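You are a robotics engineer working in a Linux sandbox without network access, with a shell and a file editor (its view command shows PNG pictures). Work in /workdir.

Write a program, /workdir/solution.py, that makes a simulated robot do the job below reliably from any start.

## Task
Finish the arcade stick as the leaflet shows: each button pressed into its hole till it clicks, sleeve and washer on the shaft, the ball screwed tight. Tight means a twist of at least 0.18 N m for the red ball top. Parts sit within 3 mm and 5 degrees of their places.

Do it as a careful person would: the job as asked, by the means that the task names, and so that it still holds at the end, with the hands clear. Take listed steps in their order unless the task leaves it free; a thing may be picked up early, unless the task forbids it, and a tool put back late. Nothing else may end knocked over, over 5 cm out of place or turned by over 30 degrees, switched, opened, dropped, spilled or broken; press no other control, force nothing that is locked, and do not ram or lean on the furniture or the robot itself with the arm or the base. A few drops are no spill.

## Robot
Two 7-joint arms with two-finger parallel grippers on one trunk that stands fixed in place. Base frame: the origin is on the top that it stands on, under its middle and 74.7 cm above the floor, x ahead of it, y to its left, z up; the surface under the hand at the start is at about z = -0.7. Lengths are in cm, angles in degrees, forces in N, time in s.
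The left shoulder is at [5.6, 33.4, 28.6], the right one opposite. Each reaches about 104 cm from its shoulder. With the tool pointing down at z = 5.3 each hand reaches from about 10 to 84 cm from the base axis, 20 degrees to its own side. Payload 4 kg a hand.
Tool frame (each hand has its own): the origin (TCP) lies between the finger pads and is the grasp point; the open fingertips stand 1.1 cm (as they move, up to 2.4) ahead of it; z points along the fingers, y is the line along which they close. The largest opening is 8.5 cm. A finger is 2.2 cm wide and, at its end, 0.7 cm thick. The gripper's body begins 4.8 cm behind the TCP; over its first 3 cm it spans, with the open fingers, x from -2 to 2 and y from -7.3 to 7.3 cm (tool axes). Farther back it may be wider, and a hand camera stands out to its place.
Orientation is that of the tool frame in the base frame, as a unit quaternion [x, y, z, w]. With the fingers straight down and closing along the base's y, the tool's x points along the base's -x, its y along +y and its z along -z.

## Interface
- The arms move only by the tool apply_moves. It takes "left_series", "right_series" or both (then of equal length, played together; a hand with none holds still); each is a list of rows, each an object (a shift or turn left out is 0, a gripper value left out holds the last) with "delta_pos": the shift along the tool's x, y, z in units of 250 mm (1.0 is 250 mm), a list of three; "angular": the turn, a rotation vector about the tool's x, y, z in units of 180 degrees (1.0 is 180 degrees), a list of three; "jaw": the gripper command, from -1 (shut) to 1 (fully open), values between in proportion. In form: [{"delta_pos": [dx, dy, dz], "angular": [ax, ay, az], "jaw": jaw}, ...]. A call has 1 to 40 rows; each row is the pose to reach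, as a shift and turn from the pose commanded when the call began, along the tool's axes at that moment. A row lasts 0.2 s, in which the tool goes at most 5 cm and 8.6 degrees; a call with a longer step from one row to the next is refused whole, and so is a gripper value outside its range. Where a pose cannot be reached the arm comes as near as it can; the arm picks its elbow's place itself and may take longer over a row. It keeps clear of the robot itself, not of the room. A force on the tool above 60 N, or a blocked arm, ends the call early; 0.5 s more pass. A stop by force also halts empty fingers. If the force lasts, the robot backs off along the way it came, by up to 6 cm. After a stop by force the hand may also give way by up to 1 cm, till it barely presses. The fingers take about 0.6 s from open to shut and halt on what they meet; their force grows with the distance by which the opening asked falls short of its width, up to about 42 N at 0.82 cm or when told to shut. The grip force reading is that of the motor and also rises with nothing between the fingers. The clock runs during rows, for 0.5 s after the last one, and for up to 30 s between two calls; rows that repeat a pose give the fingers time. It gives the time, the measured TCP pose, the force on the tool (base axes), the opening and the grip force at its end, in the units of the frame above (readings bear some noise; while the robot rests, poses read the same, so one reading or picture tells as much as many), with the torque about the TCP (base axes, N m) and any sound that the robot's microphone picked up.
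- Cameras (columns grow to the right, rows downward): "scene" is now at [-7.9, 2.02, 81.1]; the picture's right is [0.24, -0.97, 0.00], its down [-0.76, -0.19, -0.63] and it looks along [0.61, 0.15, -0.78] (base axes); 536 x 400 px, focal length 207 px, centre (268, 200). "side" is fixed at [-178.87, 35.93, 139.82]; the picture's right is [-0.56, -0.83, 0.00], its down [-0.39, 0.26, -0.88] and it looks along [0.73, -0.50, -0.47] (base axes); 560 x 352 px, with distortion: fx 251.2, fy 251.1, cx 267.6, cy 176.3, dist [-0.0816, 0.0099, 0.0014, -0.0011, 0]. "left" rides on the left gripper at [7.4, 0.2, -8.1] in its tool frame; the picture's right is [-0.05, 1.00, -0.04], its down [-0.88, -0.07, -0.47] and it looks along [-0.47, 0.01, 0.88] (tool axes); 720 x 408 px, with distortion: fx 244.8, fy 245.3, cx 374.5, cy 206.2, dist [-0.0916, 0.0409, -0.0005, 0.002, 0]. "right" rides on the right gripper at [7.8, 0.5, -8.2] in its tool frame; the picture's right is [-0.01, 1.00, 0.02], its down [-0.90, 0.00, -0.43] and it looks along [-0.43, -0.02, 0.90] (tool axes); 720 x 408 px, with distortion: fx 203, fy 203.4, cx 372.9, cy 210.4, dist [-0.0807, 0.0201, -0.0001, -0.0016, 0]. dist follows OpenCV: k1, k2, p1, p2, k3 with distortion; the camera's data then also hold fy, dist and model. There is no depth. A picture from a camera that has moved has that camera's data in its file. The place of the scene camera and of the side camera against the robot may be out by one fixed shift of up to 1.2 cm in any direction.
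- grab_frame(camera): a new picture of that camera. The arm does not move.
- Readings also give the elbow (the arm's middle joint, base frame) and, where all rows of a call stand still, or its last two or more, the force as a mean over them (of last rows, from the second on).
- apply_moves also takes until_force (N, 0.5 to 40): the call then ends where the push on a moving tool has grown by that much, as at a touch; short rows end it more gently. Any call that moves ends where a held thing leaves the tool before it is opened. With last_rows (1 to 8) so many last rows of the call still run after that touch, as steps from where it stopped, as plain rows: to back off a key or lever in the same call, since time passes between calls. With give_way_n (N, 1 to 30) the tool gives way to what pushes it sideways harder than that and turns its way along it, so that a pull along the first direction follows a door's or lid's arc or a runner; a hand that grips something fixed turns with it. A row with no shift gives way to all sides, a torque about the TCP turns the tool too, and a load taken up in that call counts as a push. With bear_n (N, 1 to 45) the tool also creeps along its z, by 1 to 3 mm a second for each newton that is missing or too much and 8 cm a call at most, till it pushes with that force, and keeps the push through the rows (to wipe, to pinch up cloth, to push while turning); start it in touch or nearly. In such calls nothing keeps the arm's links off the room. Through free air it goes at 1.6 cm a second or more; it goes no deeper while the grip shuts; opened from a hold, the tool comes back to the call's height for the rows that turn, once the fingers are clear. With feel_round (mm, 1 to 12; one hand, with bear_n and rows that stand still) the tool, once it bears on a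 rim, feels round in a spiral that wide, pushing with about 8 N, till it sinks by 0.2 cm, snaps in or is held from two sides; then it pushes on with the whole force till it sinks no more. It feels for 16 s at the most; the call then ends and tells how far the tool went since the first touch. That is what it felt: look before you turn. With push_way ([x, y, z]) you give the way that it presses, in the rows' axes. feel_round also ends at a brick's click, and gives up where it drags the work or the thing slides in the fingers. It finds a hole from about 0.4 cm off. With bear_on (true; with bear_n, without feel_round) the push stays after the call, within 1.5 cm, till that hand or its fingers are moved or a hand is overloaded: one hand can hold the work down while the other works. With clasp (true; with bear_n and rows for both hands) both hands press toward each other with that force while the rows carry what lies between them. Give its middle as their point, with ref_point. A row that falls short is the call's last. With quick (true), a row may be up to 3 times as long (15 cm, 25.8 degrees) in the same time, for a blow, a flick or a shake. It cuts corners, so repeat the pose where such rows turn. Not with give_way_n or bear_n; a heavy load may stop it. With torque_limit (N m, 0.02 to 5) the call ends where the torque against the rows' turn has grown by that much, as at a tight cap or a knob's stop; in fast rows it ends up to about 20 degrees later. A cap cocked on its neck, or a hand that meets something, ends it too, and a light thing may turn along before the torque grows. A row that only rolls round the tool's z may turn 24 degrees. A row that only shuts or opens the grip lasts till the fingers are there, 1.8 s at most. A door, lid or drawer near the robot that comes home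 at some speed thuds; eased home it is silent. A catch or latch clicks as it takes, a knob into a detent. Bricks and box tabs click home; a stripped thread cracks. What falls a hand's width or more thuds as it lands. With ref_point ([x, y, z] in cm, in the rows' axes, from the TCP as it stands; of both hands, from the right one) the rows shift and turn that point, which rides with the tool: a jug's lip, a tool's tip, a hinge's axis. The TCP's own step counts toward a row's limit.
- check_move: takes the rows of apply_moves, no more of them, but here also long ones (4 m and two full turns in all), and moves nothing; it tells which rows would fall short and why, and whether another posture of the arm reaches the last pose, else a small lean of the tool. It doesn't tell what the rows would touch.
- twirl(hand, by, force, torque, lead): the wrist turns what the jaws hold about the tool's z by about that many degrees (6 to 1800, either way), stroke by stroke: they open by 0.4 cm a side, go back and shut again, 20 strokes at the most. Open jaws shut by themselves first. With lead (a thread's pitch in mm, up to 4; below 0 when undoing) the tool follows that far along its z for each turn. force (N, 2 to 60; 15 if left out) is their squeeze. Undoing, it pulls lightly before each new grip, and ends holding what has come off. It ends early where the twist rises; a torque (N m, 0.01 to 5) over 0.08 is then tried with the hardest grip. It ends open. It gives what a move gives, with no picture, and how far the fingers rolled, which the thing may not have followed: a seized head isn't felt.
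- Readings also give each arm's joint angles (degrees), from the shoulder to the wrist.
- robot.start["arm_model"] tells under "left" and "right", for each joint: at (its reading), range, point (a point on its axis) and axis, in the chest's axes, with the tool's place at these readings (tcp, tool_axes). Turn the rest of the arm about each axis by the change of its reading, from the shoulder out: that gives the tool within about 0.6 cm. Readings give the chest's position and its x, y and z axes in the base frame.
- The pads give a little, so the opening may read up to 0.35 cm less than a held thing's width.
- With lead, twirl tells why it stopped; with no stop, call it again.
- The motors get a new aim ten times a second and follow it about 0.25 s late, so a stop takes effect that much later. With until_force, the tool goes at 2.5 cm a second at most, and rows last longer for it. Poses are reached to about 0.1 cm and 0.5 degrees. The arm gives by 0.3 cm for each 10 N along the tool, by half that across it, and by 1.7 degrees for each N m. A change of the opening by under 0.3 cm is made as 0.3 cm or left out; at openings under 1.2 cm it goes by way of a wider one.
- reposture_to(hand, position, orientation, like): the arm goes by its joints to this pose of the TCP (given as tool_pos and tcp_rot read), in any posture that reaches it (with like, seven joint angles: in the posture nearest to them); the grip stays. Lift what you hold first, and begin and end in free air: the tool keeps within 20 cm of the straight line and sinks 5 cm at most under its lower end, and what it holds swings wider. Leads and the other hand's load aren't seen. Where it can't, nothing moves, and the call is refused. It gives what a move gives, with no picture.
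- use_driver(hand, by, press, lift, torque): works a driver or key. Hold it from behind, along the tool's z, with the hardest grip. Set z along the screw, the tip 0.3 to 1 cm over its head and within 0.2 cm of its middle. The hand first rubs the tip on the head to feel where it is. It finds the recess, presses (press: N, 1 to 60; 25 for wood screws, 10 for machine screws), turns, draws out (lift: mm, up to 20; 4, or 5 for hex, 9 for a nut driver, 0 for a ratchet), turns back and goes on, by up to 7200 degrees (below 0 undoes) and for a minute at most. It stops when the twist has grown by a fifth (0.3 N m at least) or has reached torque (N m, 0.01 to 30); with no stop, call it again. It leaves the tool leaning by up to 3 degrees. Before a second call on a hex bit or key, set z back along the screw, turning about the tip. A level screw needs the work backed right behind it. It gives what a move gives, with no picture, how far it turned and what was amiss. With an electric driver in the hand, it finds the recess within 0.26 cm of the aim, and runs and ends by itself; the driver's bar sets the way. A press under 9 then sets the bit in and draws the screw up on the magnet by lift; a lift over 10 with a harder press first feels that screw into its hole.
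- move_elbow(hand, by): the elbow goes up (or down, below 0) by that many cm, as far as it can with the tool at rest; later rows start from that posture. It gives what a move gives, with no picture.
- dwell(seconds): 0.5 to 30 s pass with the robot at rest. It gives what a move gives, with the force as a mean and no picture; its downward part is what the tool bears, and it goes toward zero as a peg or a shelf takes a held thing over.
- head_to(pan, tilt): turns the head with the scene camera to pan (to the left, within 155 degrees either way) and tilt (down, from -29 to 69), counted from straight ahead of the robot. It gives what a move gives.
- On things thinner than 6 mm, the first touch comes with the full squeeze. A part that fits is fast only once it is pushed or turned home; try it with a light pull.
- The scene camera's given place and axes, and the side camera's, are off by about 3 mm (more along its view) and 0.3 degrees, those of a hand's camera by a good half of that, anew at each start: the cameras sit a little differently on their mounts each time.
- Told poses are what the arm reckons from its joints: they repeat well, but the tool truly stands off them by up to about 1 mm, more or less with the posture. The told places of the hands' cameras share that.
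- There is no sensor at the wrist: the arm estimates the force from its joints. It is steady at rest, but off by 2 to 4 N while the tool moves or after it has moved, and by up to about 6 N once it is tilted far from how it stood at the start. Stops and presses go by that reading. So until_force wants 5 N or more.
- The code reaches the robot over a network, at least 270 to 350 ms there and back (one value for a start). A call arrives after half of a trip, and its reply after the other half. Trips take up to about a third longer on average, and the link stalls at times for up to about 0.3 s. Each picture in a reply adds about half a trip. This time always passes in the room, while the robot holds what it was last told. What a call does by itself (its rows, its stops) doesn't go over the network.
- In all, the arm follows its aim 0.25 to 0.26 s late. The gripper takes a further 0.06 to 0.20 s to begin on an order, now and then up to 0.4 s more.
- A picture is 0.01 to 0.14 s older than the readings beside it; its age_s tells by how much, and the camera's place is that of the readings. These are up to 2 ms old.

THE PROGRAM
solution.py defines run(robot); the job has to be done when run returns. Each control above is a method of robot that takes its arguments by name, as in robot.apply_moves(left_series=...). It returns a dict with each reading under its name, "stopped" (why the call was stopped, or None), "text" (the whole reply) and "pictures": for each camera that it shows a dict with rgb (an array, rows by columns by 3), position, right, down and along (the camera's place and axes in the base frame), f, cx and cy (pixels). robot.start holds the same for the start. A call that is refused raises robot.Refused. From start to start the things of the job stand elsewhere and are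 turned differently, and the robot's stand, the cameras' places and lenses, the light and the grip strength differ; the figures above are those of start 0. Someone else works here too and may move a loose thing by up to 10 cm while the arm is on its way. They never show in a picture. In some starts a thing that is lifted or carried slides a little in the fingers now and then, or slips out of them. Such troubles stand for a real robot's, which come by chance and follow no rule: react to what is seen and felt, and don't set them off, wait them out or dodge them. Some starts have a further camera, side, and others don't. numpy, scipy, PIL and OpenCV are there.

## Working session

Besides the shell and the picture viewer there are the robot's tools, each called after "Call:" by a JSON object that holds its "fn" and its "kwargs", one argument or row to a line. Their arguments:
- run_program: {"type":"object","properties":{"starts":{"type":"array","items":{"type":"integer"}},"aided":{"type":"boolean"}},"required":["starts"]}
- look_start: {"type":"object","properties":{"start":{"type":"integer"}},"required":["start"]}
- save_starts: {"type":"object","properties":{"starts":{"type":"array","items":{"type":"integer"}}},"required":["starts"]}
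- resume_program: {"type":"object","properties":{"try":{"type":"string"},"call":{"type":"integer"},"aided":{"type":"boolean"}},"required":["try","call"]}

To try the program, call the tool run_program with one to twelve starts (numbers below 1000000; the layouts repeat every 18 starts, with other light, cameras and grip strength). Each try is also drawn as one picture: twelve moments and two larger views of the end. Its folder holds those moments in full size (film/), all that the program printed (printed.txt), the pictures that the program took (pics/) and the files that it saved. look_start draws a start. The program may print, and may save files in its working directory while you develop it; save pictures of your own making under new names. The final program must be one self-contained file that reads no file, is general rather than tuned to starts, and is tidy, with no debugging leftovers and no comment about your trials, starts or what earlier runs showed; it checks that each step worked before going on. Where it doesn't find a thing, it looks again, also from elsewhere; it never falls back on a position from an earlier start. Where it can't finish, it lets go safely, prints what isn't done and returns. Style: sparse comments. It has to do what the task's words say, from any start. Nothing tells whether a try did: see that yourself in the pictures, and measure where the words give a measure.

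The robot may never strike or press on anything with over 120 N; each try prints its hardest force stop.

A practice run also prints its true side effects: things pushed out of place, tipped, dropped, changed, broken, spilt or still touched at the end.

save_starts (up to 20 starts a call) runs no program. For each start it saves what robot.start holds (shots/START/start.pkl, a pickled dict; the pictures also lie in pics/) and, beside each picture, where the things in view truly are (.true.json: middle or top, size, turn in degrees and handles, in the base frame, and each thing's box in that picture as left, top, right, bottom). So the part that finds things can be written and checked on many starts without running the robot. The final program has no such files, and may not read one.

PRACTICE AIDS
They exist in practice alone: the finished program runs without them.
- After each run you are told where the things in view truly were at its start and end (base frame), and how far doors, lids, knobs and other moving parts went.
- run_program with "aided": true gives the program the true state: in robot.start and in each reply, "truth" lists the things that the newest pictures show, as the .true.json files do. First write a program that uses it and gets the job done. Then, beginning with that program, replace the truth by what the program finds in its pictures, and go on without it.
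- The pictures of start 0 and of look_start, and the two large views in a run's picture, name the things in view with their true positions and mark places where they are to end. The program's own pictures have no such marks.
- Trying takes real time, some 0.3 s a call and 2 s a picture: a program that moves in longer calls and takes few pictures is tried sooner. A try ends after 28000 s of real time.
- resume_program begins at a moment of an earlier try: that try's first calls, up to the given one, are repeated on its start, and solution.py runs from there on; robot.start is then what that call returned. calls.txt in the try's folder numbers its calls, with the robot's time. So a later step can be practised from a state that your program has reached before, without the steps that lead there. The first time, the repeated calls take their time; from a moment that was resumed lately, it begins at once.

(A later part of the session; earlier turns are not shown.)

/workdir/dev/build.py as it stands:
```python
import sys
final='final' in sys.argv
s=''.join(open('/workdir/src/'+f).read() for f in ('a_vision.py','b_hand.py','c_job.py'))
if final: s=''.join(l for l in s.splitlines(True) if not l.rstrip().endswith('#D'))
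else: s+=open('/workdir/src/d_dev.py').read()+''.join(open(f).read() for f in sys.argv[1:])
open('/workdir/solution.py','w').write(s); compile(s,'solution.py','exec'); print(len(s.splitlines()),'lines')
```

```bash
cd /workdir && sed -n 1,400p src/c_job.py
```

```text
TRAY_FLOOR = 0.5
WASHER_STAND = 1.3
# Heights above a part's foot: where it is pinched, and how low the fingertips go, so that it has room to slide.
GRASP = {LARGE: (2.15, 0.9), SMALL: (2.15, 0.9), SLEEVE: (2.5, 1.45), WASHER: (0.15, -0.65),
         BALL: (BALL_MIDDLE, 0.35)}
# Heights of a part's foot above the panel: where it meets its place, where it is safely in, and where it is let go.
ENTRY = {LARGE: (0, -0.3, -1.3), SMALL: (0, -0.3, -1.3), SLEEVE: (SHAFT_TOP, 2.0, 0.3),
         WASHER: (SHAFT_TOP, 2.2, 0.4), BALL: (SHAFT_TOP, 4.8, 3.6)}
LEANS = range(-40, 56, 5)
TURNING_DEPTH = {LARGE: 0.5, SMALL: 0.5, SLEEVE: 0.5, WASHER: 0.5, BALL: 0.9}
ROOM = 1.2
LENGTH = 3.35
THREAD = 0.6
PITCH = 0.1
TIGHT = 0.4

Sighting = namedtuple("Sighting", "step score pose")


def kind(step):
    return step.shape, step.colour


def diameter(step):
    return 2 * max(step.shape)[0]


def opening(step):
    return diameter(step) + ROOM


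def cheapest(options):
    return min(options, key=lambda option: option[0])


def crowding(gap):
    return (max(0.9 - gap, 0) / 0.5) ** 2


def clearance(points, posts):
    """The least distance of the points from posts, which are rows of x, y, top and radius."""
    posts = np.reshape(posts, (-1, 4))
    aside = norm(points[:, None, :2] - posts[:, :2]) - posts[:, 3]
    return np.maximum(aside, 2 * (points[:, 2:] - posts[:, 2])).min(initial=9)


def as_posts(points, radius):
    return [(*point, radius) for point in points]


def lowest(tool, width):
    return tool(gripper_points(width))[:, 2].min()


def with_tips_at(tool, width, height):
    return tool + (height - lowest(tool, width)) * Z


class Bench:
    """What is known of the things on the table, and how the hands get about among them."""

    def __init__(self, robot):
        self.hands = [Hand(robot, name) for name in ("left", "right")]
        self.case = None
        self.done = []
        self.loose = []
        self.ground = self.upright_at = np.zeros((0, 3))

    @property
    def panel(self):
        return self.case.pos[2] if self.case else CASE_HEIGHT - 0.3

    @property
    def table(self):
        return self.panel - CASE_HEIGHT

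    @property
    def fitted(self):
        return [step for step in self.done if step in BUTTONS]

    @property
    def pending(self):
        return [step for step in LEAFLET if step not in self.done]

    @property
    def wanted(self):
        return list({kind(step): step for step in self.pending}.values())

    def place_of(self, step, height):
        return self.case([*step.place, height])

    def floor(self, point):
        """The highest surface that a loose part may rest on at this place."""
        return self.panel if beyond(self.case, point) < 0 else self.table + TRAY_FLOOR

    def settled(self, part):
        """The pose on the surface that the part is seen to stand on; pictures tell heights less well than places."""
        for height in (CASE_HEIGHT, WASHER_STAND, TRAY_FLOOR, 0):
            if abs(part.pos[2] - self.table - height) < 0.4:
                return Pose([*part.pos[:2], self.table + height], part.rot)
        return part

    def nearest_hand(self, point):
        return min(self.hands, key=lambda hand: norm(point - hand.shoulder))

    def posts(self, but=None):
        """All that stands up from the trays and the panel, as rows of x, y, top and radius."""
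        shaft = (1.8, 7.3) if LEAFLET[-2] in self.done else (0.7, SHAFT_TOP)
        rows = [(*self.case([*SHAFT, shaft[1]]), shaft[0])]
        standing = [(step, Pose(self.place_of(step, step.seat))) for step in self.fitted]
        for step, pose in standing + [(step, pose) for step, score, pose in self.loose if score > 0.45]:
            rows += [(*(pose.pos + (top + 0.15) * Z), radius) for radius, _, top in step.shape[-2:]]
        rows = np.array(rows)
        return rows if but is None else rows[norm(rows[:, :2] - but[:2]) > 1.8]

    def gap(self, tool, width, posts):
        """The least distance of the gripper from the case's sides and from the posts."""
        points = tool(gripper_points(width))
        sides = np.maximum(beyond(self.case, points), 9 * (points[:, 2] - self.panel))
        return min(clearance(points, posts), sides.min())

    def safe_height(self, start, goal, width):
        """How high fingertips or a held part must be to pass over all that stands along this line."""
        posts, line = self.posts(), np.linspace(start[:2], goal[:2], 60)
        aside = norm(posts[:, None, :2] - line).min(1) - posts[:, 3] - max(width / 2 + 1.2, 2.6)
        return (posts[:, 2] - 1.3 * np.maximum(aside, 0)).max(initial=self.panel) + 1.3

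    def make_ready(self, hand):
        for other in self.hands:
            if other is not hand:
                other.park()
        if hand.tangled and not hand.held:
            hand.unwind()

    def travel(self, hand, goal, width=None):
        """Goes up, across and down to the goal."""
        self.make_ready(hand)
        start, height = hand.aim, HIGH
        if self.case:
            load = start.pos[2] - (start * hand.held).pos[2] if hand.held else 0
            height = self.safe_height(start.pos, goal.pos, max(hand.width, width or 0)) + max(load, 2.7)
        height = max(height, start.pos[2], goal.pos[2])
        up, over = (pose + (height - pose.pos[2]) * Z for pose in (start, goal))
        way = [up, over, goal]
        if height > self.table + 18:
            low = [pose + max(self.table + 15 - pose.pos[2], 0) * Z for pose in (start, goal)]
            way = [low[0], hand.within_reach(up), hand.within_reach(over), low[1], goal]
        if width is not None and way[0].pos[2] > start.pos[2] + 1:
            hand.move(way.pop(0))
        hand.move(*way, width=width, stride=2.0 if hand.held else 4.0)
        hand.raise_elbow()

    def swing(self, hand, goal, width=None):
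        """Travels between steep leans; the tool rolls only while it points down."""
        self.make_ready(hand)
        up, over = (pose + max(self.panel + SHAFT_TOP + 4.5 - pose.pos[2], 0) * Z for pose in (hand.aim, goal))
        hand.move(up, hand.within_reach(pointing_down(up)), stride=2.5)
        self.travel(hand, hand.within_reach(pointing_down(over)))
        hand.move(over, width=width)
        hand.raise_elbow()
        hand.move(goal, stride=1.5)

    def carry(self, hand, goal):
        """Brings a held part to a pose over the panel by a low way that keeps off the shaft and open holes."""
        start, end = ((pose * hand.held).pos for pose in (hand.aim, goal))
        turns = plane(np.zeros(3), 14, 1).reshape(-1, 3)
        turns = self.case(turns[(np.abs(turns[:, :2]) < CASE_HALF).all(1) & (norm(turns[:, :2] - SHAFT) > 7)])
        ways = np.vstack([np.linspace(start, turns, 40), np.linspace(turns, end, 20)])[..., :2]
        risk = 1 + sum(4 * (norm(ways[1:] - self.place_of(step, 0)[:2]) < (3.2 if step in BUTTONS else 6.5))
                       for step in self.pending)
        corner = turns[((risk * norm(np.diff(ways, axis=0))).sum(0) + 0.2 * norm(turns - end)).argmin()]
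        via = goal + (corner - end)
        via += (self.safe_height(start, corner, hand.width) - corner[2]) * Z
        self.travel(hand, via)
        self.travel(hand, goal)

    def view_from(self, hand, point, twist=0, aside=0):
        """A picture with the open hand at the point, or as near to it as the arm gets."""
        rot = facing(hand.outward(point) + twist)
        self.travel(hand, hand.within_reach(Pose(point + aside * rot[:, 1], rot)), 8.5)
        return hand.look()

    def survey(self, hand, point):
        """Two pictures of the table from either side of the point."""
        return [self.view_from(hand, point, aside=side * hand.side * point[2] / 4) for side in (-1, 1)]

    def stations(self):
        """Places from which the whole table within reach is seen."""
        left, right = self.hands
        for hand, ahead, aside in ((left, 48, 14), (left, 30, 20), (right, 66, 24), (right, 52, 10), (right, 55, 45),
                                   (left, 64, 8), (left, 32, 0), (left, 40, 45), (right, 35, 30)):
            yield hand, np.array([ahead, aside * hand.side, HIGH])

    def seek_case(self, view):
        """Looks for the case anywhere in the picture."""
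        edges, slack = case_edges(self.fitted), 0.0 if self.case else 1.0
        for pose in spot_case(view, self.fitted, np.array([*view.tool.pos[:2], self.panel]), 40):
            pose = fit([view], edges, pose, (1, 1, slack, 0, 0, 5), (0.7, 0.5, 0.3, 0.15, 0.1))
            log("seek_case", pose.pos, support(view, edges, pose, 0.6))  #D
            if support(view, edges, pose, 0.6) > 0.55:
                self.case = pose
                return True
        return False

    def find_case(self, hand):
        """Finds the case from above its last known place, or else from anywhere over the table."""
        for twist in (0, 60, -60):
            if self.seek_case(self.view_from(hand, self.case.pos + 17 * Z, twist)):
                return
        for station in self.stations():
            if any(self.seek_case(view) for view in self.survey(*station)[::-1]):
                return
        raise Mishap("the case is nowhere to be seen")

    def track_case(self, view):
        """Corrects the case's pose by a picture. False if it isn't where it was."""
        edges = case_edges(self.fitted)
        pose = fit([view], edges, self.case, (0.3, 0.3, 0, 0, 0, 0.3), (0.3, 0.2, 0.1))
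        log("track_case", pose.pos - self.case.pos, rotvec(pose.rot @ self.case.rot.T)[2], support(view, edges, pose, 0.15))  #D
        if support(view, edges, pose, 0.15) < 0.45:
            return False
        self.case = pose
        return True

    def calibrate(self, hand):
        """Finds how the camera sits on the hand, from the case seen three ways and a touch on its panel."""
        edges = case_edges(self.fitted)
        for _ in range(4):
            views = [self.view_from(hand, self.case.pos + height * Z, twist)
                     for twist, height in ((-85, 14), (85, 14), (0, 9))]
            hand.mount = Pose()
            pose = fit(views, edges, self.case, (1, 1, 1, 0, 0, 5), (0.7, 0.5, 0.3, 0.15, 0.1, 0.1), True)
            log("calibrate", pose.pos, [support(view, edges, pose, 0.3) for view in views], hand.mount.pos, rotvec(hand.mount.rot))  #D
            if min(support(view, edges, pose, 0.3) for view in views) > 0.6:
                self.case = pose
                spot = pose([-2.5, 2.8, fingertip(0)])
                self.travel(hand, Pose(spot + 1.2 * Z, facing(hand.outward(spot))), 0)
                if self.track_case(hand.look()):
                    hand.lower(hand.aim + -2.2 * Z, 0.12)
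                    hand.bear(8)
                    error = (hand.tool.pos[2] - spot[2]) * Z
                    log("touch", hand.tool.pos[2] - fingertip(0), error[2])  #D
                    hand.move(hand.aim + 3 * Z)
                    if norm(error) < 0.9:
                        self.case += error
                        hand.mount *= Pose(error @ views[0].camera.rot)
                        return
            hand.mount = Pose()
            self.find_case(hand)
        raise Mishap("the camera of the %s hand could not be calibrated" % hand.name)

    def sightings(self, step, views, middle, reach, least=0.45, any_stance=False):
        """Finds loose parts of the step's kind at about the height of the middle, and keeps them in mind."""
        for view in views:
            view.case = self.case
        found = find_upright(views, step, np.array(middle), reach)
        if any_stance:
            found = distinct(step.shape, found + find_toppled(views, step, np.array(middle), reach))
        found = [Sighting(step, score, pose) for score, pose in found if score > least and self.may_be_loose(pose)]
        for new in found:
            same = [old for old in self.known(step) if norm(old.pose.pos - new.pose.pos) < 1.5]
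            bonus = 0.2 * (len(views) > 1 and views[0].tool.pos[2] < HIGH - 3)
            self.loose = [old for old in self.loose if old not in same]
            self.loose.append(new._replace(score=max([old.score for old in same] + [new.score + bonus])))
        return found

    def may_be_loose(self, part):
        if any(norm((part.pos - self.place_of(step, 0))[:2]) < 1.5 for step in self.fitted):
            return False
        return -2.4 < part.pos[2] - self.floor(part.pos) < 2.4

    def known(self, step):
        return sorted((entry for entry in self.loose if kind(entry.step) == kind(step)), key=lambda e: -e.score)

    def forget(self, point, step=None):
        self.loose = [entry for entry in self.loose
                      if norm(entry.pose.pos - point) > 1.8 or step and kind(entry.step) != kind(step)]

    def note(self, steps, views, reach=30, least=0.45):
        """Looks for these parts on the table and in the trays."""
        for step in steps:
            height = self.table + (WASHER_STAND if step.shape is WASHER else TRAY_FLOOR)
            self.sightings(step, views, [*views[-1].tool.pos[:2], height], reach, least)

    def prepare(self):
        """Finds the case and the coloured parts from high up, then calibrates and looks at the parts closely."""
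        for hand in self.hands:
            hand.unwind()
        coloured, surveys = [step for step in self.wanted if step.colour in HUES], []
        for index, station in enumerate(self.stations()):
            surveys.append(self.survey(*station))
            if self.case or any(self.seek_case(view) for view in surveys[-1][::-1]):
                while surveys:
                    self.note(coloured, surveys.pop(), least=0.55)
                if index >= 2 and all(self.known(step) for step in coloured):
                    break
        if not self.case:
            raise Mishap("the case is nowhere to be seen")
        for hand in self.hands:
            self.calibrate(hand)
            feet = [entry.pose.pos for entry in self.loose if self.nearest_hand(entry.pose.pos) is hand]
            if feet:
                self.note(self.wanted, self.survey(hand, np.median(feet, 0) + 18 * Z))
        self.upright_at = np.reshape([entry.pose.pos for entry in self.loose if entry.score > 0.7], (-1, 3))
        self.ground = np.vstack([self.upright_at, [self.place_of(step, 0) for step in LEAFLET]])
        log("stock", [(entry.step.name, entry.score, entry.pose.pos) for entry in self.loose])  #D


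class Job(Bench):
    """The steps of the leaflet."""

    def __init__(self, robot):
        super().__init__(robot)
        self.mishaps = Mishap, robot.Refused
        self.snags = []

    def candidates(self, step):
        """Where the part may be: where it was seen, round about there, and then anywhere on the table."""
        log("candidates", [(entry.score, entry.pose.pos) for entry in self.known(step)])  #D
        for entry in self.known(step)[:3]:
            yield entry.pose
            point = np.array([*entry.pose.pos[:2], self.table + 20])
            yield from self.search(step, self.nearest_hand(point), point)
        for station in self.stations():
            yield from self.search(step, *station)

    def search(self, step, hand, point):
        views = self.survey(hand, point)
        heights = [self.table + TRAY_FLOOR / 2, self.panel]
        heights += [self.table + WASHER_STAND] * (step.shape is WASHER) + [self.panel - 1.8] * (step in BUTTONS)
        found = [(entry.score - norm((entry.pose.pos - point)[:2]) / 80, entry.pose) for height in heights
                 for entry in self.sightings(step, views, [*point[:2], height], point[2], 0.5, any_stance=True)]
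        log("search", [(score, pose.pos, tilt_of(pose.rot)) for score, pose in distinct(step.shape, found)])  #D
        return [pose for _, pose in distinct(step.shape, found)[:3]]

    def place_pose(self, hand, step, held, height):
        """The cheapest tool pose that brings a held part's foot to this height over its place, and its cost."""
        posts, goal = self.posts(but=self.place_of(step, 0)), self.place_of(step, ENTRY[step.shape][2])
        options = []
        for twist in range(-130, 131, 5):
            tool = Pose(goal, turn(Z, hand.outward(goal) + twist)) * held.inverse()
            tool += max(self.panel + 0.35 - lowest(tool, diameter(step)), 0) * Z
            cost = 2 * hand.strain(tool + 3 * Z) + crowding(self.gap(tool + 0.2 * Z, diameter(step) + 0.5, posts))
            options.append((cost + abs(twist) / 400, tool))
        cost, tool = cheapest(options)
        return cost, tool + (self.panel + height - (tool * held).pos[2]) * Z

    def grip_depth(self, step, part):
        """How far below the pinched point the fingertips can go."""
        height, tips = GRASP[step.shape]
        floor = self.floor(part.pos) - part.pos[2]
        return max(height - max(tips, (floor if floor > 1 else min(floor, 0)) + 0.1), 0.1)

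    def plan(self, step, part, hands=None, litter=()):
        """The hand and the tool pose that take a standing part best, with its place in mind."""
        posts, options = np.vstack([self.posts(but=part.pos), *self.snags]), []
        point, depth = GRASP[step.shape][0] * Z, self.grip_depth(step, part)
        for lean, hand in itertools.product((0, 10, -10, 18, -18, 26, 34), hands or self.hands):
            penalty = (abs(lean) / 25 + 0.3 * bool(lean)) / min(depth + 0.1, 1)
            penalty += 0.6 * (hand is not self.nearest_hand(part.pos))
            if options and penalty > min(option[0] for option in options):
                continue
            held = pinch(point, 0, lean, depth, diameter(step)).inverse()
            penalty += self.place_pose(hand, step, held, 0)[0]
            for twist in range(-130, 131, 5):
                tool = Pose(part.pos, turn(Z, hand.outward(part.pos) + twist)) * held.inverse()
                cost = 2 * max(hand.strain(tool), hand.strain(tool + 6 * Z)) + abs(twist) / 400
                cost += crowding(self.gap(tool, opening(step), posts))
                if part.pos[2] < self.panel - 3:
                    cost += crowding(beyond(self.case, part.pos + 2.5 * tool.rot[:, 0]) - 1) / 8
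                cost += crowding(clearance(tool(tip_points(opening(step))), litter)) / 2
                options.append((cost + penalty, hand, tool))
        cost, hand, tool = cheapest(options)
        log("plan", hand.name, cost, "twist", hand.twist(tool), "z", tool.rot[:, 2], "gap", self.gap(tool, opening(step), posts), clearance(tool(tip_points(opening(step))), litter), "strain", hand.strain(tool))  #D
        return hand, tool

    def awkwardness(self, hand, tool, width, posts):
        """The cost of a steeply leaned pose. A low wrist has to stay over ground that is known to be free."""
        body, wrist = tool(body_points(width)), tool(-hand.links[2] * Z)
        below = np.where(beyond(self.case, body) < 1, self.panel, self.table + 1.3)
        astray = norm((self.ground - wrist)[:, :2]).min() - (wrist[2] - self.table - 15)
        cost = 2 * max(hand.strain(tool), hand.strain(tool + 7 * Z)) + (max(astray, 0) / 4) ** 2
        cost += (max(tilt_of(-tool.rot) - 35, 0) / 20) ** 2
        return cost + crowding(self.gap(tool, width, posts)) + crowding((body[:, 2] - below).min())

    def set_downs(self, step, hand, lean, upright, posts):
        """Ways to set a part down on the panel with this lean, as (cost, tool pose)."""
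        places = BARE_SPOTS if upright and step in BUTTONS else BARE_SPOTS[:1]
        height, options = GRASP[step.shape][0] if upright else diameter(step) / 2, []
        for place, twist in itertools.product(places, range(-135, 136, 15)):
            point = self.case([*place, height])
            tool = pinch(point, hand.outward(point) + twist, lean, TURNING_DEPTH[step.shape], diameter(step))
            options.append((self.awkwardness(hand, tool, diameter(step) + 0.6, posts), tool))
        return options

    def turning_grips(self, step, part):
        """Ways to take a toppled part: tool pose, size, and leans to set it down with. By its ends it is only moved."""
        along, point = bearing(part.rot[:, 2]), part(GRASP[step.shape][0] * Z)
```

```bash
cd /workdir && sed -n 400,800p src/c_job.py
```

```text
        along, point = bearing(part.rot[:, 2]), part(GRASP[step.shape][0] * Z)
        for yaw, lean in itertools.product(range(0, 360, 20 if step.shape is BALL else 180), LEANS):
            yield pinch(point, along + yaw, lean, TURNING_DEPTH[step.shape], diameter(step)), diameter(step), LEANS
        if step.shape is not BALL and tilt_of(part.rot) > 70:
            for yaw, lean in itertools.product((90, 270), (-20, -10, -1, 1, 10, 20)):
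                yield pinch(middle_of(step.shape, part), along + yaw, lean, 0.35, LENGTH), LENGTH, [lean]

    def plan_turn(self, step, part, litter, sure):
        """The hand, its grip, the size in it and the pose of letting go that bring a part nearest to upright.

        A part that cannot be stood up at once is laid with its top toward the side where it is handiest next time.
        """
        posts, best = self.posts(but=part.pos), (np.inf,)
        set_downs = lru_cache(None)(lambda *how: self.set_downs(step, *how, posts))
        easiest = cheapest(way for hand in self.hands for lean in (-40, 40) for way in set_downs(hand, lean, False))[1]
        handy = -unit(easiest.rot[:2, 2])
        for hand, (grip, size, leans) in itertools.product(self.hands, self.turning_grips(step, part)):
            cost = self.awkwardness(hand, grip, size + ROOM, np.vstack([posts, *self.snags]))
            cost += crowding(clearance(grip(tip_points(size + ROOM)), litter)) + (size == LENGTH)
            axis = grip.rot.T @ part.rot[:, 2]
            for lean in leans if cost < best[0] and abs(hand.twist(grip)) < 150 else ():
                tilt = tilt_of(facing(0, lean) @ grip.rot.T @ part.rot)
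                if not sure:
                    price = (180 - tilt) / 20
                elif tilt < UPRIGHT:
                    price = tilt / 10
                else:
                    price = 2 + max(tilt, 50) / 20 if step.shape is BALL else 5 + abs(tilt - TOPPLED[step.shape]) / 3
                for effort, goal in set_downs(hand, lean, tilt < UPRIGHT) if cost + price < best[0] else ():
                    top = (goal.rot @ axis)[:2]
                    best = cheapest([best, (cost + price + effort + norm(top) - top @ handy, hand, grip, size, goal)])
                    if best[4] is goal and best[2] is grip: note = (cost, price, effort, tilt_of(-grip.rot), lean, tilt)  #D
        log("plan_turn", (best[1].name, best[0], best[3], best[1].twist(best[2]), best[1].twist(best[4]), note))  #D
        return best[1:]

    def may_be_toppled(self, step, part):
        """The ball looks the same whichever way it has rolled, so it is trusted only where it has stood."""
        if step.shape is BALL:
            return norm((self.upright_at - part.pos)[:, :2]).min(initial=9) > 0.8
        return tilt_of(part.rot) > UPRIGHT

    def look_round(self, point):
        """Pictures of what lies at the point from four sides, as far as the case is not in the way."""
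        hand, views = self.nearest_hand(point), []
        for twist in (-135, -45, 45, 135):
            place = point + 4 * turn(Z, hand.outward(point) + twist)[:, 0]
            if beyond(self.case, place) < 0.5 < beyond(self.case, point):
                continue
            place[2] = max(point[2] + 5.5, self.safe_height(place, place, 8.5) + fingertip(8.5))
            views.append(self.view_from(hand, place, twist))
        return views

    def stand_up(self, step, part):
        """Takes a toppled part and sets it down turned, till it stands upright. Gives its pose, or None."""
        sure = step.shape is not BALL
        for turns in range(8):
            middle = middle_of(step.shape, part)
            views = self.look_round(middle)
            self.forget(part.pos)
            found = self.sightings(step, views, [*middle[:2], self.floor(middle)], 5, 0.5, any_stance=True)
            log("stand_up", [(entry.score, entry.pose.pos, tilt_of(entry.pose.rot)) for entry in found], dev_truth(step, part))  #D
            if not found:
                if turns:
                    break
                return None
            seen = found[0].pose
            if step.shape is BALL:
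                # The ball is turned on till its hole shows. Out of sight, the hole is followed by how far the ball rolls.
                hole, roll = find_hole(views, middle_of(BALL, seen)), np.cross(Z, seen.pos - middle) * bool(turns)
                sure = hole is not None or sure and norm(roll) < 2
                if hole is None:
                    hole = turn(roll, np.degrees(1 / BALL[0][0])) @ -part.rot[:, 2]
                seen = ball_pose(middle_of(BALL, seen), hole if hole[2] > -0.9 else -Z)
                log("reckoned", sure, np.degrees(np.arccos(-hole[2])))  #D
            if sure and tilt_of(seen.rot) < UPRIGHT:
                self.upright_at = np.vstack([self.upright_at, seen.pos])
                return seen
            part = self.turn_over(step, seen, self.litter(step, views[1], seen), sure)
        raise Mishap("it would not stand up")

    def turn_over(self, step, part, litter, sure):
        hand, grip, size, goal = self.plan_turn(step, part, litter, sure)
        pinched = GRASP[step.shape][0] * Z
        self.swing(hand, grip + 3 * Z, size + ROOM)
        self.take(step, hand, grip, part, TURNING_DEPTH[step.shape], size)
        hand.check_hold()
        goal += (self.panel - underside(step.shape, goal * hand.held)) * Z
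        goal += (goal(grip.inverse()(part(pinched))) - (goal * hand.held)(pinched)) * (1, 1, 0)
        part = goal * hand.held
        self.swing(hand, goal + 2 * Z)
        hand.check_hold()
        hand.lower(goal + -0.6 * Z)
        log("set down", hand.tool.pos - goal.pos, tilt_of(part.rot), hand.force)  #D
        hand.let_go(7)
        hand.move(pointing_down(hand.aim))
        return part

    def litter(self, step, view, part):
        """Posts for a tray's rim and other unknown things that the picture shows around a part."""
        rim = np.array([*part.pos[:2], self.table + 1.4])
        if beyond(self.case, rim) < 0:
            return []
        return as_posts(clutter(view, rim, 4.5, [(step.shape, part)]) + 0.5 * Z, 0)

    def is_kind(self, step, views, part):
        """Whether the pictures show this kind of part rather than another of its colour."""
        def score(shape):
            edges = part_edges(step._replace(shape=shape))
            pose = fit(views, edges, part, (0.5, 0.5, 0.2, 0, 0, 0))
            return sum(support(view, edges, pose) for view in views)
        if step.colour == "red":
            log("has_cap", [has_cap(view, part) for view in views])  #D
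            return (np.mean([has_cap(view, part) for view in views]) > 1) == (step.shape is LARGE)
        return step not in BUTTONS or max((LARGE, SMALL), key=score) is step.shape

    def looks_upright(self, step, views, part):
        if step.shape is BALL and find_hole(views, middle_of(BALL, part)) is not None:
            self.upright_at = self.upright_at[:0]
        score = rating(views, part_edges(step), part)
        rivals = [rival for rival, _ in find_toppled(views, step, part.pos, 1.5) if rival > score]
        log("rivals", score, [(s, tilt_of(p.rot)) for s, p in find_toppled(views, step, part.pos, 1.5)])  #D
        return not rivals and not self.may_be_toppled(step, part)

    def note_neighbours(self, view, part):
        before = [entry for entry in self.loose if norm(entry.pose.pos - part.pos) < 7 and view.sees(entry.pose.pos)]
        for step in self.wanted:
            height = self.floor(part.pos) + (WASHER_STAND - TRAY_FLOOR) * (step.shape is WASHER)
            self.sightings(step, [view], [*part.pos[:2], height], 8, 0.5)
        self.loose = [entry._replace(score=0.3) if entry in before else entry for entry in self.loose]

    def approach(self, step, part):
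        """Looks at a part from above and from just over it. Gives the hand, its grip and the part, or None."""
        edges, width, top = part_edges(step), opening(step), step.shape[-1][2]
        for _ in range(4):
            hand, grip = self.plan(step, part)
            ahead, aside = turn(Z, yaw_of(grip)).T[:2]
            side = np.sign(aside @ (self.case.pos - part.pos)) * (-1 if 0 < beyond(self.case, part.pos) < 4 else 1)
            hover = grip + 4.5 * side * aside + -2.5 * ahead
            height = max(part.pos[2] + top + 6.5, self.safe_height(hover.pos, grip.pos, width))
            hover = hand.within_reach(with_tips_at(hover, width, height))
            self.travel(hand, hover, width)
            above = hand.look()
            self.forget(part.pos, step)
            found = self.sightings(step, [above], part.pos, 2.5, 0.4)
            log("above", [(entry.score, entry.pose.pos) for entry in found])  #D
            if not found:
                return None
            part = found[0].pose
            self.note_neighbours(above, part)
            hand, grip = self.plan(step, part, [hand], self.litter(step, above, part))
            near = with_tips_at(grip, width, part.pos[2] + max(top + 1.5, 3.2))
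            hand.move(near + (hover.pos[2] - near.pos[2]) * Z, near)
            views = [above, hand.look(self.case)]
            seen = fit(views, edges, part, (0.5, 0.5, 0.5, 0, 0, 0))
            log("near", seen.pos, seen.pos - part.pos, [support(view, edges, seen) for view in views], dev_truth(step, seen))  #D
            if min(support(view, edges, seen) for view in views) > 0.4:
                if not (self.is_kind(step, views, seen) and self.looks_upright(step, views, seen)):
                    break
                seen = self.settled(seen)
                return hand, grip + (seen.pos - part.pos), seen
        self.forget(part.pos, step)
        return None

    def take(self, step, hand, grip, part, depth, size):
        """Lowers the open fingers to the grip and closes them. For a shallow grip they feel for the floor."""
        hand.move(grip + (hand.aim.pos[2] - grip.pos[2] - 0.6) * Z)
        if hand.lower(grip + min(depth - 0.8, 0) * Z, 0.5):
            short = hand.tool.pos[2] - grip.pos[2]
            log("touched", short, hand.force)  #D
            if short > 0.3 and (not self.snags or short > depth - 0.3):
                raise self.snag(hand, "the fingers met something beside it")
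            hand.move(hand.aim + (fingertip(size) - fingertip(hand.width) + 0.04) * Z)
        if norm((hand.tool.pos - grip.pos)[:2]) > 0.4:
            raise self.snag(hand, "the arm did not reach it")
        held = hand.tool.inverse() * part
        held += -middle_of(step.shape, held)[1] * Y
        hand.grip(size - 0.45)
        if abs(hand.width - size) > 0.22:
            log("width", hand.width)  #D
            hand.grip(size + ROOM)
            raise self.snag(hand, "the fingers did not close on it")
        hand.held, hand.taken_at = held, hand.aim
        self.forget(part.pos)
        self.see_held(step, hand, hand.look())  #D
        hand.held = held  #D
        hand.move(hand.aim + 2 * Z, stride=0.6)

    def snag(self, hand, what):
        self.snags += as_posts(hand.tool(tip_points(hand.width)[:2]) + 0.3 * Z, 0.4)
        return Mishap(what)

    def fetch(self, step):
        """Finds the part and takes it. Gives the hand."""
        for guess in self.candidates(step):
            if self.may_be_toppled(step, guess):
                guess = self.stand_up(step, guess)
            found = guess and self.approach(step, guess)
            if found:
                hand, grip, part = found
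                part = Pose(part.pos, turn(Z, yaw_of(grip)))
                self.take(step, hand, grip, part, self.grip_depth(step, part), diameter(step))
                return hand
        raise Mishap("it is nowhere to be seen")

    def see_held(self, step, hand, view):
        """Corrects the held part's pose by how far the picture shows it to have slid down."""
        def edges(eye):
            return [group for group in part_edges(step)(eye) if group[2] != "lit"]
        hand.check_hold()
        part = view.tool * hand.held
        slide = max(np.arange(0, 1.5, 0.05), key=lambda k: support(view, edges, part + -k * Z, 0.3) + 0.15 * (k == 0))
        log("held", hand.held.pos, "slide", slide, support(view, edges, part, 0.3), support(view, edges, part + -slide * Z, 0.3), dev_truth(step, part))  #D
        hand.held = view.tool.inverse() * (part + -slide * Z)

    def insert(self, step, hand):
        """Brings the held part into its hole or onto the shaft, and lets it go."""
        entry, inside, release = ENTRY[step.shape]
        hand.check_hold()
        self.carry(hand, self.place_pose(hand, step, hand.held, entry + 1.7)[1])
        for attempt in range(4):
            view = hand.look()
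            self.see_held(step, hand, view)
            held = hand.held
            if not self.track_case(view):
                self.find_case(hand)
                self.travel(hand, self.place_pose(hand, step, held, entry + 1.7)[1])
                continue
            goal = self.place_pose(hand, step, held, release)[1]
            goal += max(self.panel + 0.35 - lowest(goal, hand.width), 0) * Z
            start = goal + (hand.aim.pos[2] - goal.pos[2] - 0.3) * Z
            hand.move(start, stride=0.6)
            hand.lower(goal)
            if step.shape is BALL or attempt and (hand.tool * held).pos[2] > self.panel + inside:
                log("feel", (hand.tool * held).pos[2] - self.panel)  #D
                hand.bear(8, feel_round=3)
                log("felt", (hand.tool * held).pos - self.place_of(step, 0), hand.reading["stopped"])  #D
            log("inserted", (hand.tool * held).pos[2] - self.panel, hand.tool.pos[2] - goal.pos[2], hand.force)  #D
            hand.check_hold()
            if (hand.tool * held).pos[2] < self.panel + inside and (step.shape is not BALL or self.catch_thread(hand)):
                return hand.let_go(3.8 if step in BUTTONS else 5.5)
            hand.move(start + 0.6 * Z)
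        raise Mishap("it would not go in")

    def catch_thread(self, hand):
        """Gives the ball a quarter turn, and tries by a light pull whether its thread has caught."""
        axis, start = Pose((hand.aim * hand.held).pos), hand.aim + -0.15 * Z
        hand.play([axis * Pose(rot=turn(Z, -angle)) * axis.inverse() * start for angle in range(6, 91, 6)])
        turned = hand.aim
        for rise in np.arange(0.3, 1.1, 0.15):
            hand.play([turned + rise * Z])
            log("pull", rise, hand.tool.pos[2] - turned.pos[2], hand.force)  #D
            if hand.force[2] < -6:
                hand.play([turned + 0.15 * Z])
                return True
        return False

    def height_in_place(self, step, hand):
        """How far above its seat a picture shows the part at its place; None if it isn't there."""
        view, seat = hand.look(), Pose(self.place_of(step, step.seat))
        edges = part_edges(step._replace(shape=step.shape[-2:]) if step in BUTTONS else step)
        poses = [fit([view], edges, seat + height * Z, (0.04, 0.04, 0.4, 0, 0, 0)) for height in (0.2, 0.8, 1.4)]
        pose = max(poses, key=lambda pose: support(view, edges, pose))
        log("in_place", support(view, edges, pose), pose.pos - seat.pos, colour_of(view, step.shape, pose), dev_truth(step, seat))  #D
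        if support(view, edges, pose) < 0.4 or colour_of(view, step.shape, pose) != step.colour:
            return None
        return pose.pos[2] - seat.pos[2]

    def press(self, step, hand, height):
        """Presses the button with shut fingers, harder each time, till it clicks."""
        top = self.place_of(step, step.seat + 3.3)
        tool = Pose(top - fingertip(0) * hand.aim.rot[:, 2], hand.aim.rot)
        hand.grip(0)
        hand.move(tool + (max(height, 0.2) + 0.5) * Z, stride=1.0)
        hand.lower(tool + -0.3 * Z)
        for force in (20, 32, 45, 45):
            if not self.clicked:
                log("press", hand.tool.pos[2] - tool.pos[2], hand.force)  #D
                hand.bear(force, 7, 0.025 * hand.force * (1, 1, 0))
        if not self.clicked:
            hand.play([hand.aim + -depth * Z for depth in (0.1, 0.2, 0.3, 0.3)])
        log("pressed", hand.tool.pos[2] - tool.pos[2], hand.force, self.clicked)  #D
        hand.move(tool + 4 * Z, stride=1.5)
        if not self.clicked:
            raise Mishap("it did not click")

    @property
    def clicked(self):
        return any(sound in hand.heard for hand in self.hands for sound in ("snap", "click"))

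    def screw(self, step, hand):
        middle = self.place_of(step, step.seat + THREAD + BALL_MIDDLE + 1.25)
        tool = Pose(middle, facing(hand.outward(middle)))
        hand.move(tool + 5.5 * Z, width=opening(step))
        hand.move(tool, stride=1.2)
        hand.grip(0)
        hand.bear(6)
        turned = 0
        while turned < 8 * 360:
            reply = hand.call("twirl", hand=hand.name, by=720, force=20, torque=TIGHT, lead=10 * PITCH)
            hand.aim = hand.tool
            turned += reply.get("fingers rolled", 720)
            log("twirl", turned, hand.tool.pos - middle, reply["stopped"], hand.heard)  #D
            if reply["stopped"]:
                break
        hand.move(hand.aim + 5.5 * Z, stride=1.2)
        height = self.height_in_place(step, hand)
        hand.unwind()
        if "torque asked" not in str(reply["stopped"]) or height is None:
            raise Mishap("it is not tight")

    def put_back(self, hand):
        """Sets a held part down where it was taken."""
        hand.aim = hand.tool
        if hand.held:
            self.travel(hand, hand.taken_at + 2 * Z)
            hand.lower(hand.taken_at + -0.2 * Z)
            hand.let_go(4)

    def regroup(self, step):
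        """Frees the hands after a mishap, and keeps in mind where the part was last held."""
        if step.shape is BALL:
            self.upright_at = self.upright_at[:0]
        for hand in self.hands:
            self.put_back(hand)
            if hand.lost_at is not None:
                self.loose.append(Sighting(step, 1.5, Pose([*hand.lost_at[:2], self.floor(hand.lost_at)])))

    def look_at_place(self, step):
        """Finds the case again and brings a hand over the step's place. Gives the hand."""
        self.find_case(min(self.hands, key=lambda hand: norm(hand.aim.pos - self.case.pos)))
        part = Pose(self.place_of(step, step.seat + 0.5))
        hand, grip = self.plan(step, part)
        self.travel(hand, with_tips_at(grip, 4, self.panel + max(step.seat + 6, 4.2)), opening(step))
        self.track_case(hand.look())
        return hand

    def attempt(self, step):
        height = None
        if any(hand.lost_at is not None for hand in self.hands):
            hand = self.look_at_place(step)
            height = self.height_in_place(step, hand)
        if height is None:
            for hand in self.hands:
                hand.lost_at = None
            hand = self.fetch(step)
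            self.insert(step, hand)
            height = self.height_in_place(step, hand)
        if height is None:
            raise Mishap("it is not seen at its place")
        self.forget(self.place_of(step, 0))
        if step in BUTTONS:
            self.press(step, hand, height)
        elif step.shape is BALL:
            self.screw(step, hand)
        elif height > 0.45:
            raise Mishap("it has not come down to the panel")

    def install(self, step):
        log("=====", step.name); dev_state(self)  #D
        self.snags = []
        for hand in self.hands:
            hand.heard, hand.lost_at = "", None
        for again in range(5):
            try:
                if again:
                    self.regroup(step)
                self.attempt(step)
                return self.done.append(step)
            except self.mishaps as mishap:
                print("The %s: %s." % (step.name, mishap))
                log("MISHAP", mishap)  #D
        raise Mishap("the %s could not be fitted" % step.name)

    def withdraw(self):
        for action, hand in itertools.product((self.put_back, Hand.park), self.hands):
            try:
                action(hand)
            except self.mishaps as mishap:
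                print("The %s hand: %s." % (hand.name, mishap))


def run(robot):
    job = Job(robot)
    dev_start(job)  #D
    try:
        job.prepare()
        for step in LEAFLET:
            if step in job.done: continue  #D
            job.install(step)
    except job.mishaps as mishap:
        print("Stopped: %s. Not done: %s." % (mishap, ", ".join(step.name for step in job.pending)))
    job.withdraw()
    dev_end(job)  #D
```

```bash
cd /workdir && cat dev/sl.sh dev/ed.py dev/t.py tmp/lf.py tmp/bl.py; echo ------; cat tmp/x3.py; echo -----; cat tmp/x4.py; echo ----; cat tmp/p.py; ls runs | tail -20
```

```text
# usage: sl.sh RUN [step-name-pattern]
d=/workdir/runs/$1
awk -v p="$2" '/=====/{on=($0~p)} on' $d/log.txt | grep "$3=====\|SLIP\|search\|stand_up\|plan_turn\|set down\|EVENT\|touched\|MISHAP\|hole\|felt\|width\|FAILED" | grep -v "injected" | sed 's/size \[[^]]*\]//; s/foot_top.*//; s/stopped in row [0-9]* ([a-z ]*)://; s/; the commanded.*//; s/it sank and.*//; s/TRUTH-est/T/' | sed 's/^\([0-9]*\) [0-9]*s/\1/' | cut -c1-125
def edit(p,pairs):
    s=open(p).read()
    for a,b in pairs:
        assert s.count(a)==1,(s.count(a),a)
        s=s.replace(a,b)
    open(p,'w').write(s)
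def swap(p,start,end,new):
    s=open(p).read(); i=s.index(start); j=s.index(end,i) if end else len(s); open(p,'w').write(s[:i]+new+s[j:])
A,B,C,D=('/workdir/src/'+f for f in ('a_vision.py','b_hand.py','c_job.py','d_dev.py'))
import sys,pickle,glob,cv2,numpy as np,time
sys.path.insert(0,'/workdir/dev'); sys.path.insert(0,'/workdir/src')
from mont import mont
from a_vision import *
import a_vision
a_vision.log=lambda *a: LOG.append(a)
LOG=[]
np.set_printoptions(precision=2,suppress=True,linewidth=170)
class H:
    def __init__(s): s.mount=Pose()
def load(d):
    S=pickle.load(open(d+'/shots.pkl','rb')); hs={'left':H(),'right':H()}; V=[]
    for s in S:
        h=s['cam']
        if h not in hs: V.append(None); continue
        r=s['read']; v=View(s['pic'],hs[h],Pose(r[h+'_tool_pos'],Rotation.from_quat(r[h+'_tcp_rot']).as_matrix()),r[h+'_width'])
        v.truth=s['truth']; v.raw=s['pic']['rgb']; v.tag=s['tag']; V.append(v)
    return V
def draw(v,items,sc=1,mask=True):
    im=cv2.resize(v.raw,None,fx=sc,fy=sc,interpolation=cv2.INTER_CUBIC)
    if mask:
        cs,_=cv2.findContours(cv2.resize((v.clear>.5).astype(np.uint8),None,fx=sc,fy=sc),cv2.RETR_LIST,cv2.CHAIN_APPROX_NONE); cv2.drawContours(im,cs,-1,(255,0,255),1)
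    for e,p in items:
        for P,T,c in shown(v,e,p):
            for u in v.pixels(P): cv2.circle(im,tuple(np.round((u+.5)*sc-.5).astype(int)),1 if sc>1.5 else 0,(0,255,0) if c!='green' else (255,0,0),-1)
    return im
def tr(v,n): return [t for t in v.truth if n in t['name']]
def tname(s):
    return {SLEEVE:'shaft sleeve',WASHER:'dust washer',BALL:'red ball top'}.get(s.shape) or ('large ' if s.shape is LARGE else 'small ')+s.colour+' button'
KINDS=list({(s.shape,s.colour):s for s in LEAFLET}.values())
def calib(V):
    E=case_edges([])
    for idx in((4,5,6),(11,12,13)):
        T=tr(V[idx[2]],'case')[0]; vs=[V[i] for i in idx if tr(V[i],'case')[0]['centre']==T['centre']]
        q=fit(vs,E,Pose(T['centre'],turn(Z,T['yaw'])),(1,1,1,0,0,5),(.7,.5,.3,.15,.1,.1),calibrate=True)
        vs[0].hand.mount*=Pose(Z*(T['centre'][2]+.1-q.pos[2])@vs[0].camera.rot)
    return T['centre'][2]-4.4
def crop(v,items,P,half=45,sc=4):
    im=draw(v,items,sc); u=(v.pixels(P)*sc).astype(int); h=half*sc
    im=cv2.copyMakeBorder(im,h,h,h,h,0); return im[u[1]:u[1]+2*h,u[0]:u[0]+2*h]
def recs(d):
    R={}; F=sorted([f for f in glob.glob(d+'/pics/*.png') if '/000_' not in f],key=lambda f:int(f.split('/')[-1].split('_')[0]))
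    with open(d+'/views.pkl','rb') as f:
        while True:
            try: r=pickle.load(f); r['file']=F[len(R)] if len(R)<len(F) else None; R[r['n']]=r
            except EOFError:
                if len(F)>len(R):
                    for r,f in zip(R.values(),F[len(F)-len(R):]): r['file']=f
                return R
def view(r,off=0):
    h=H(); h.mount=Pose(*r['mount']); raw=cv2.imread(r['file'])[:,:,::-1].copy()
    v=View(dict(r['pic'],rgb=raw),h,Pose(*r['tool']),r['width']); v.raw=raw; v.truth=r['truth']; v.case=r['case'] and Pose(*r['case']); v.done=r['done']; v.width=r['width']
    return v
def marks(v,items,sc=2):
    im=draw(v,[],sc)
    for e,p in items:
        for P,T,c in shown(v,e,p):
            o,w,rate=v.match(P,T,c,.15); uv,n=v.project(P,T)
            for u,k,oo,ww in zip(uv,n,o,w):
                f=lambda x:tuple(np.round((x+.5)*sc-.5).astype(int))
                if ww>0: cv2.line(im,f(u),f(u+k*oo),(255,0,0),1)
                cv2.circle(im,f(u),0 if sc<4 else 1,(0,255,0) if ww>0 else (0,0,255),-1)
    return im
import sys; sys.path.insert(0,'/workdir/dev')
from t import *
for d in sorted(sum([glob.glob('/workdir/runs/%s*'%a) for a in sys.argv[1:]],[])):
    last={}
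    for n,r in recs(d).items():
        for t in r['truth'] or []:
            if 'leaflet' in t['name'] or 'tray' in t['name'] or 'case' in t['name']:
                k=t['name']
                if k in last and (norm(np.subtract(t['centre'],last[k][1]))>(.25 if "leaf" in k else .6)): print(d[-11:],k,last[k],'->',n,t['centre'],t.get('tilt'))
                if k not in last and 'leaflet' in k and len(sys.argv)==2: print(d[-11:],t['centre'],t['size'],t['yaw'],t.get('tilt'))
                last[k]=(n,t['centre'])
import sys,re,glob
for d in sorted(sum([glob.glob('/workdir/runs/%s*'%a) for a in sys.argv[1:]],[])):
    on=False; print('\n##',d[-11:],end='')
    for l in open(d+'/log.txt'):
        n=l.split()[0]
        if '=====' in l:
            on='ball' in l
            if on: print('\n',n,end=': ')
        if not on: continue
        if 'stand_up' in l:
            m=re.search(r'TRUTH-est \[(.*?)\].*tilt (\d+)',l); print(('none ' if 'stand_up []' in l else '')+('T%s d%.1f'%(m[2],sum(float(x)**2 for x in m[1].split()[:2])**.5) if m else '?'),end=' ')
        if ' hole ' in l: print('h'+l.split()[3],end=' ')
        if 'plan_turn' in l: a=re.findall(r'-?[\d.]+',l.split('plan_turn')[1]); print('(%s %.0f>%s)'%(l.split()[3][1],float(a[7]),a[8]),end='')
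        if 'set down' in l: a=re.findall(r'-?[\d.]+',l.split('set down')[1]); print('->%.0f z%s |'%(float(a[3]),a[2]),end=' ')
        if 'RESULT' in l: print('RESULT',re.search(r'tilt (\d+)',l)[1],end=' ')
        if 'EVENT' in l or 'MISHAP' in l: print('['+n+l.split('s',1)[1][:90].strip()+']',end=' ')
------


_S = dict(left=None)
_move = Hand.move


def _slipping(self, *goals, width=None, stride=4.0):
    if self.held and _S["left"] is not None:
        poses = [pose for leg in zip((self.aim,) + goals, goals) for pose in self.path(*leg, stride)]
        if _S["left"] < len(poses):
            self.play(poses[:_S["left"] + 1]); _S["left"] = None
            foot = (self.tool * self.held).pos; asked = self.asked
            log("SLIP at", foot - _D["job"].table * Z, "beyond", beyond(_D["job"].case, foot))
            self.grip(self.width + 0.5); self.play([self.aim] * 2); self.grip(asked)
            raise Mishap("injected slip")
        _S["left"] -= len(poses)
    _move(self, *goals, width=width, stride=stride)


Hand.move = _slipping


def run(robot):
    job = Job(robot); dev_start(job)
    rng = np.random.default_rng(int(abs(robot.start["right_tool_pos"][1]) * 1000) + SEED)
    job.prepare()
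    Job.screw = lambda self, step, hand: hand.unwind()
    for i in ORDER:
        _S["left"] = int(rng.integers(3, 30)) if i in SLIPS else None
        try: job.install(LEAFLET[i])
        except job.mishaps as m:
            print("FAILED", m); log("FAILED", m); job.withdraw()
    job.withdraw()
    dev_end(job)


def print(*a):
    if "injected" not in str(a): __import__("builtins").print(*a)
-----


def roll_ball(job, rng, home):
    step = LEAFLET[13]
    log("===== ball fetch")
    job.snags = []
    hand = job.fetch(step)
    hand.look(); log("RESULT", dev_truth(step, hand.tool * hand.held))
    for _ in range(99):
        spot = home + turn(Z, rng.uniform(0, 360))[:, 0] * rng.uniform(3, 10)
        if clearance(spot[None], job.posts(but=(hand.tool * hand.held).pos)) > 2.4 and beyond(job.case, spot) > 4: break
    yaw = hand.outward(spot) + rng.uniform(-50, 50)
    tool = Pose(rot=facing(yaw, rng.uniform(60, 75)))
    tool += spot * (1, 1, 0) + (job.table + 4.5) * Z - middle_of(BALL, tool * hand.held)
    job.swing(hand, tool + 2 * Z); hand.lower(tool, 0.6)
    hand.grip(hand.width + 1.5); hand.move(hand.aim + 8 * Z); hand.move(pointing_down(hand.aim))
    job.upright_at = job.upright_at[:0]; job.loose.append(Sighting(step, 1.5, Pose(home)))
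    for hand in job.hands: hand.lost_at = None


def run(robot):
    job = Job(robot); dev_start(job)
    rng = np.random.default_rng(int(abs(robot.start["right_tool_pos"][1]) * 1000) + SEED)
    job.prepare()
    Job.screw = lambda self, step, hand: hand.unwind()
    _see = Job.see_held
    def see(self, step, hand, view):
        _see(self, step, hand, view)
        if _S.get("hover") and beyond(self.case, hand.tool.pos) < 0:
            _S["hover"] = False
            hand.move(hand.aim + turn(Z, rng.uniform(0, 360))[:, 0] * rng.uniform(0.2, 1.2)); _S["left"] = 0
            hand.move(hand.aim)
    Job.see_held = see
    for i in ORDER:
        _S["hover"] = i in SLIPS
        try:
            if i == 13:
                home = max(job.known(LEAFLET[13]), key=lambda e: e.pose.pos[0]).pose.pos
                for k in range(3): roll_ball(job, rng, home)
            job.install(LEAFLET[i])
        except job.mishaps as m:
            print("FAILED", m); log("FAILED", m); job.withdraw()
    job.withdraw()
    dev_end(job)
----
SEED=2; ORDER=(2,4,13); SLIPS=(2,4)
021_start32
021_start35
021_start38
021_start39
021_start42
021_start44
022_start1
022_start12
022_start2
022_start4
022_start5
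022_start6
022_start8
022_start9
023_start0
023_start10
023_start12
023_start13
023_start15
023_start8
```

```bash
cd /workdir && cp -r src src_v4 && python3 dev/build.py
```

```text
1659 lines
```

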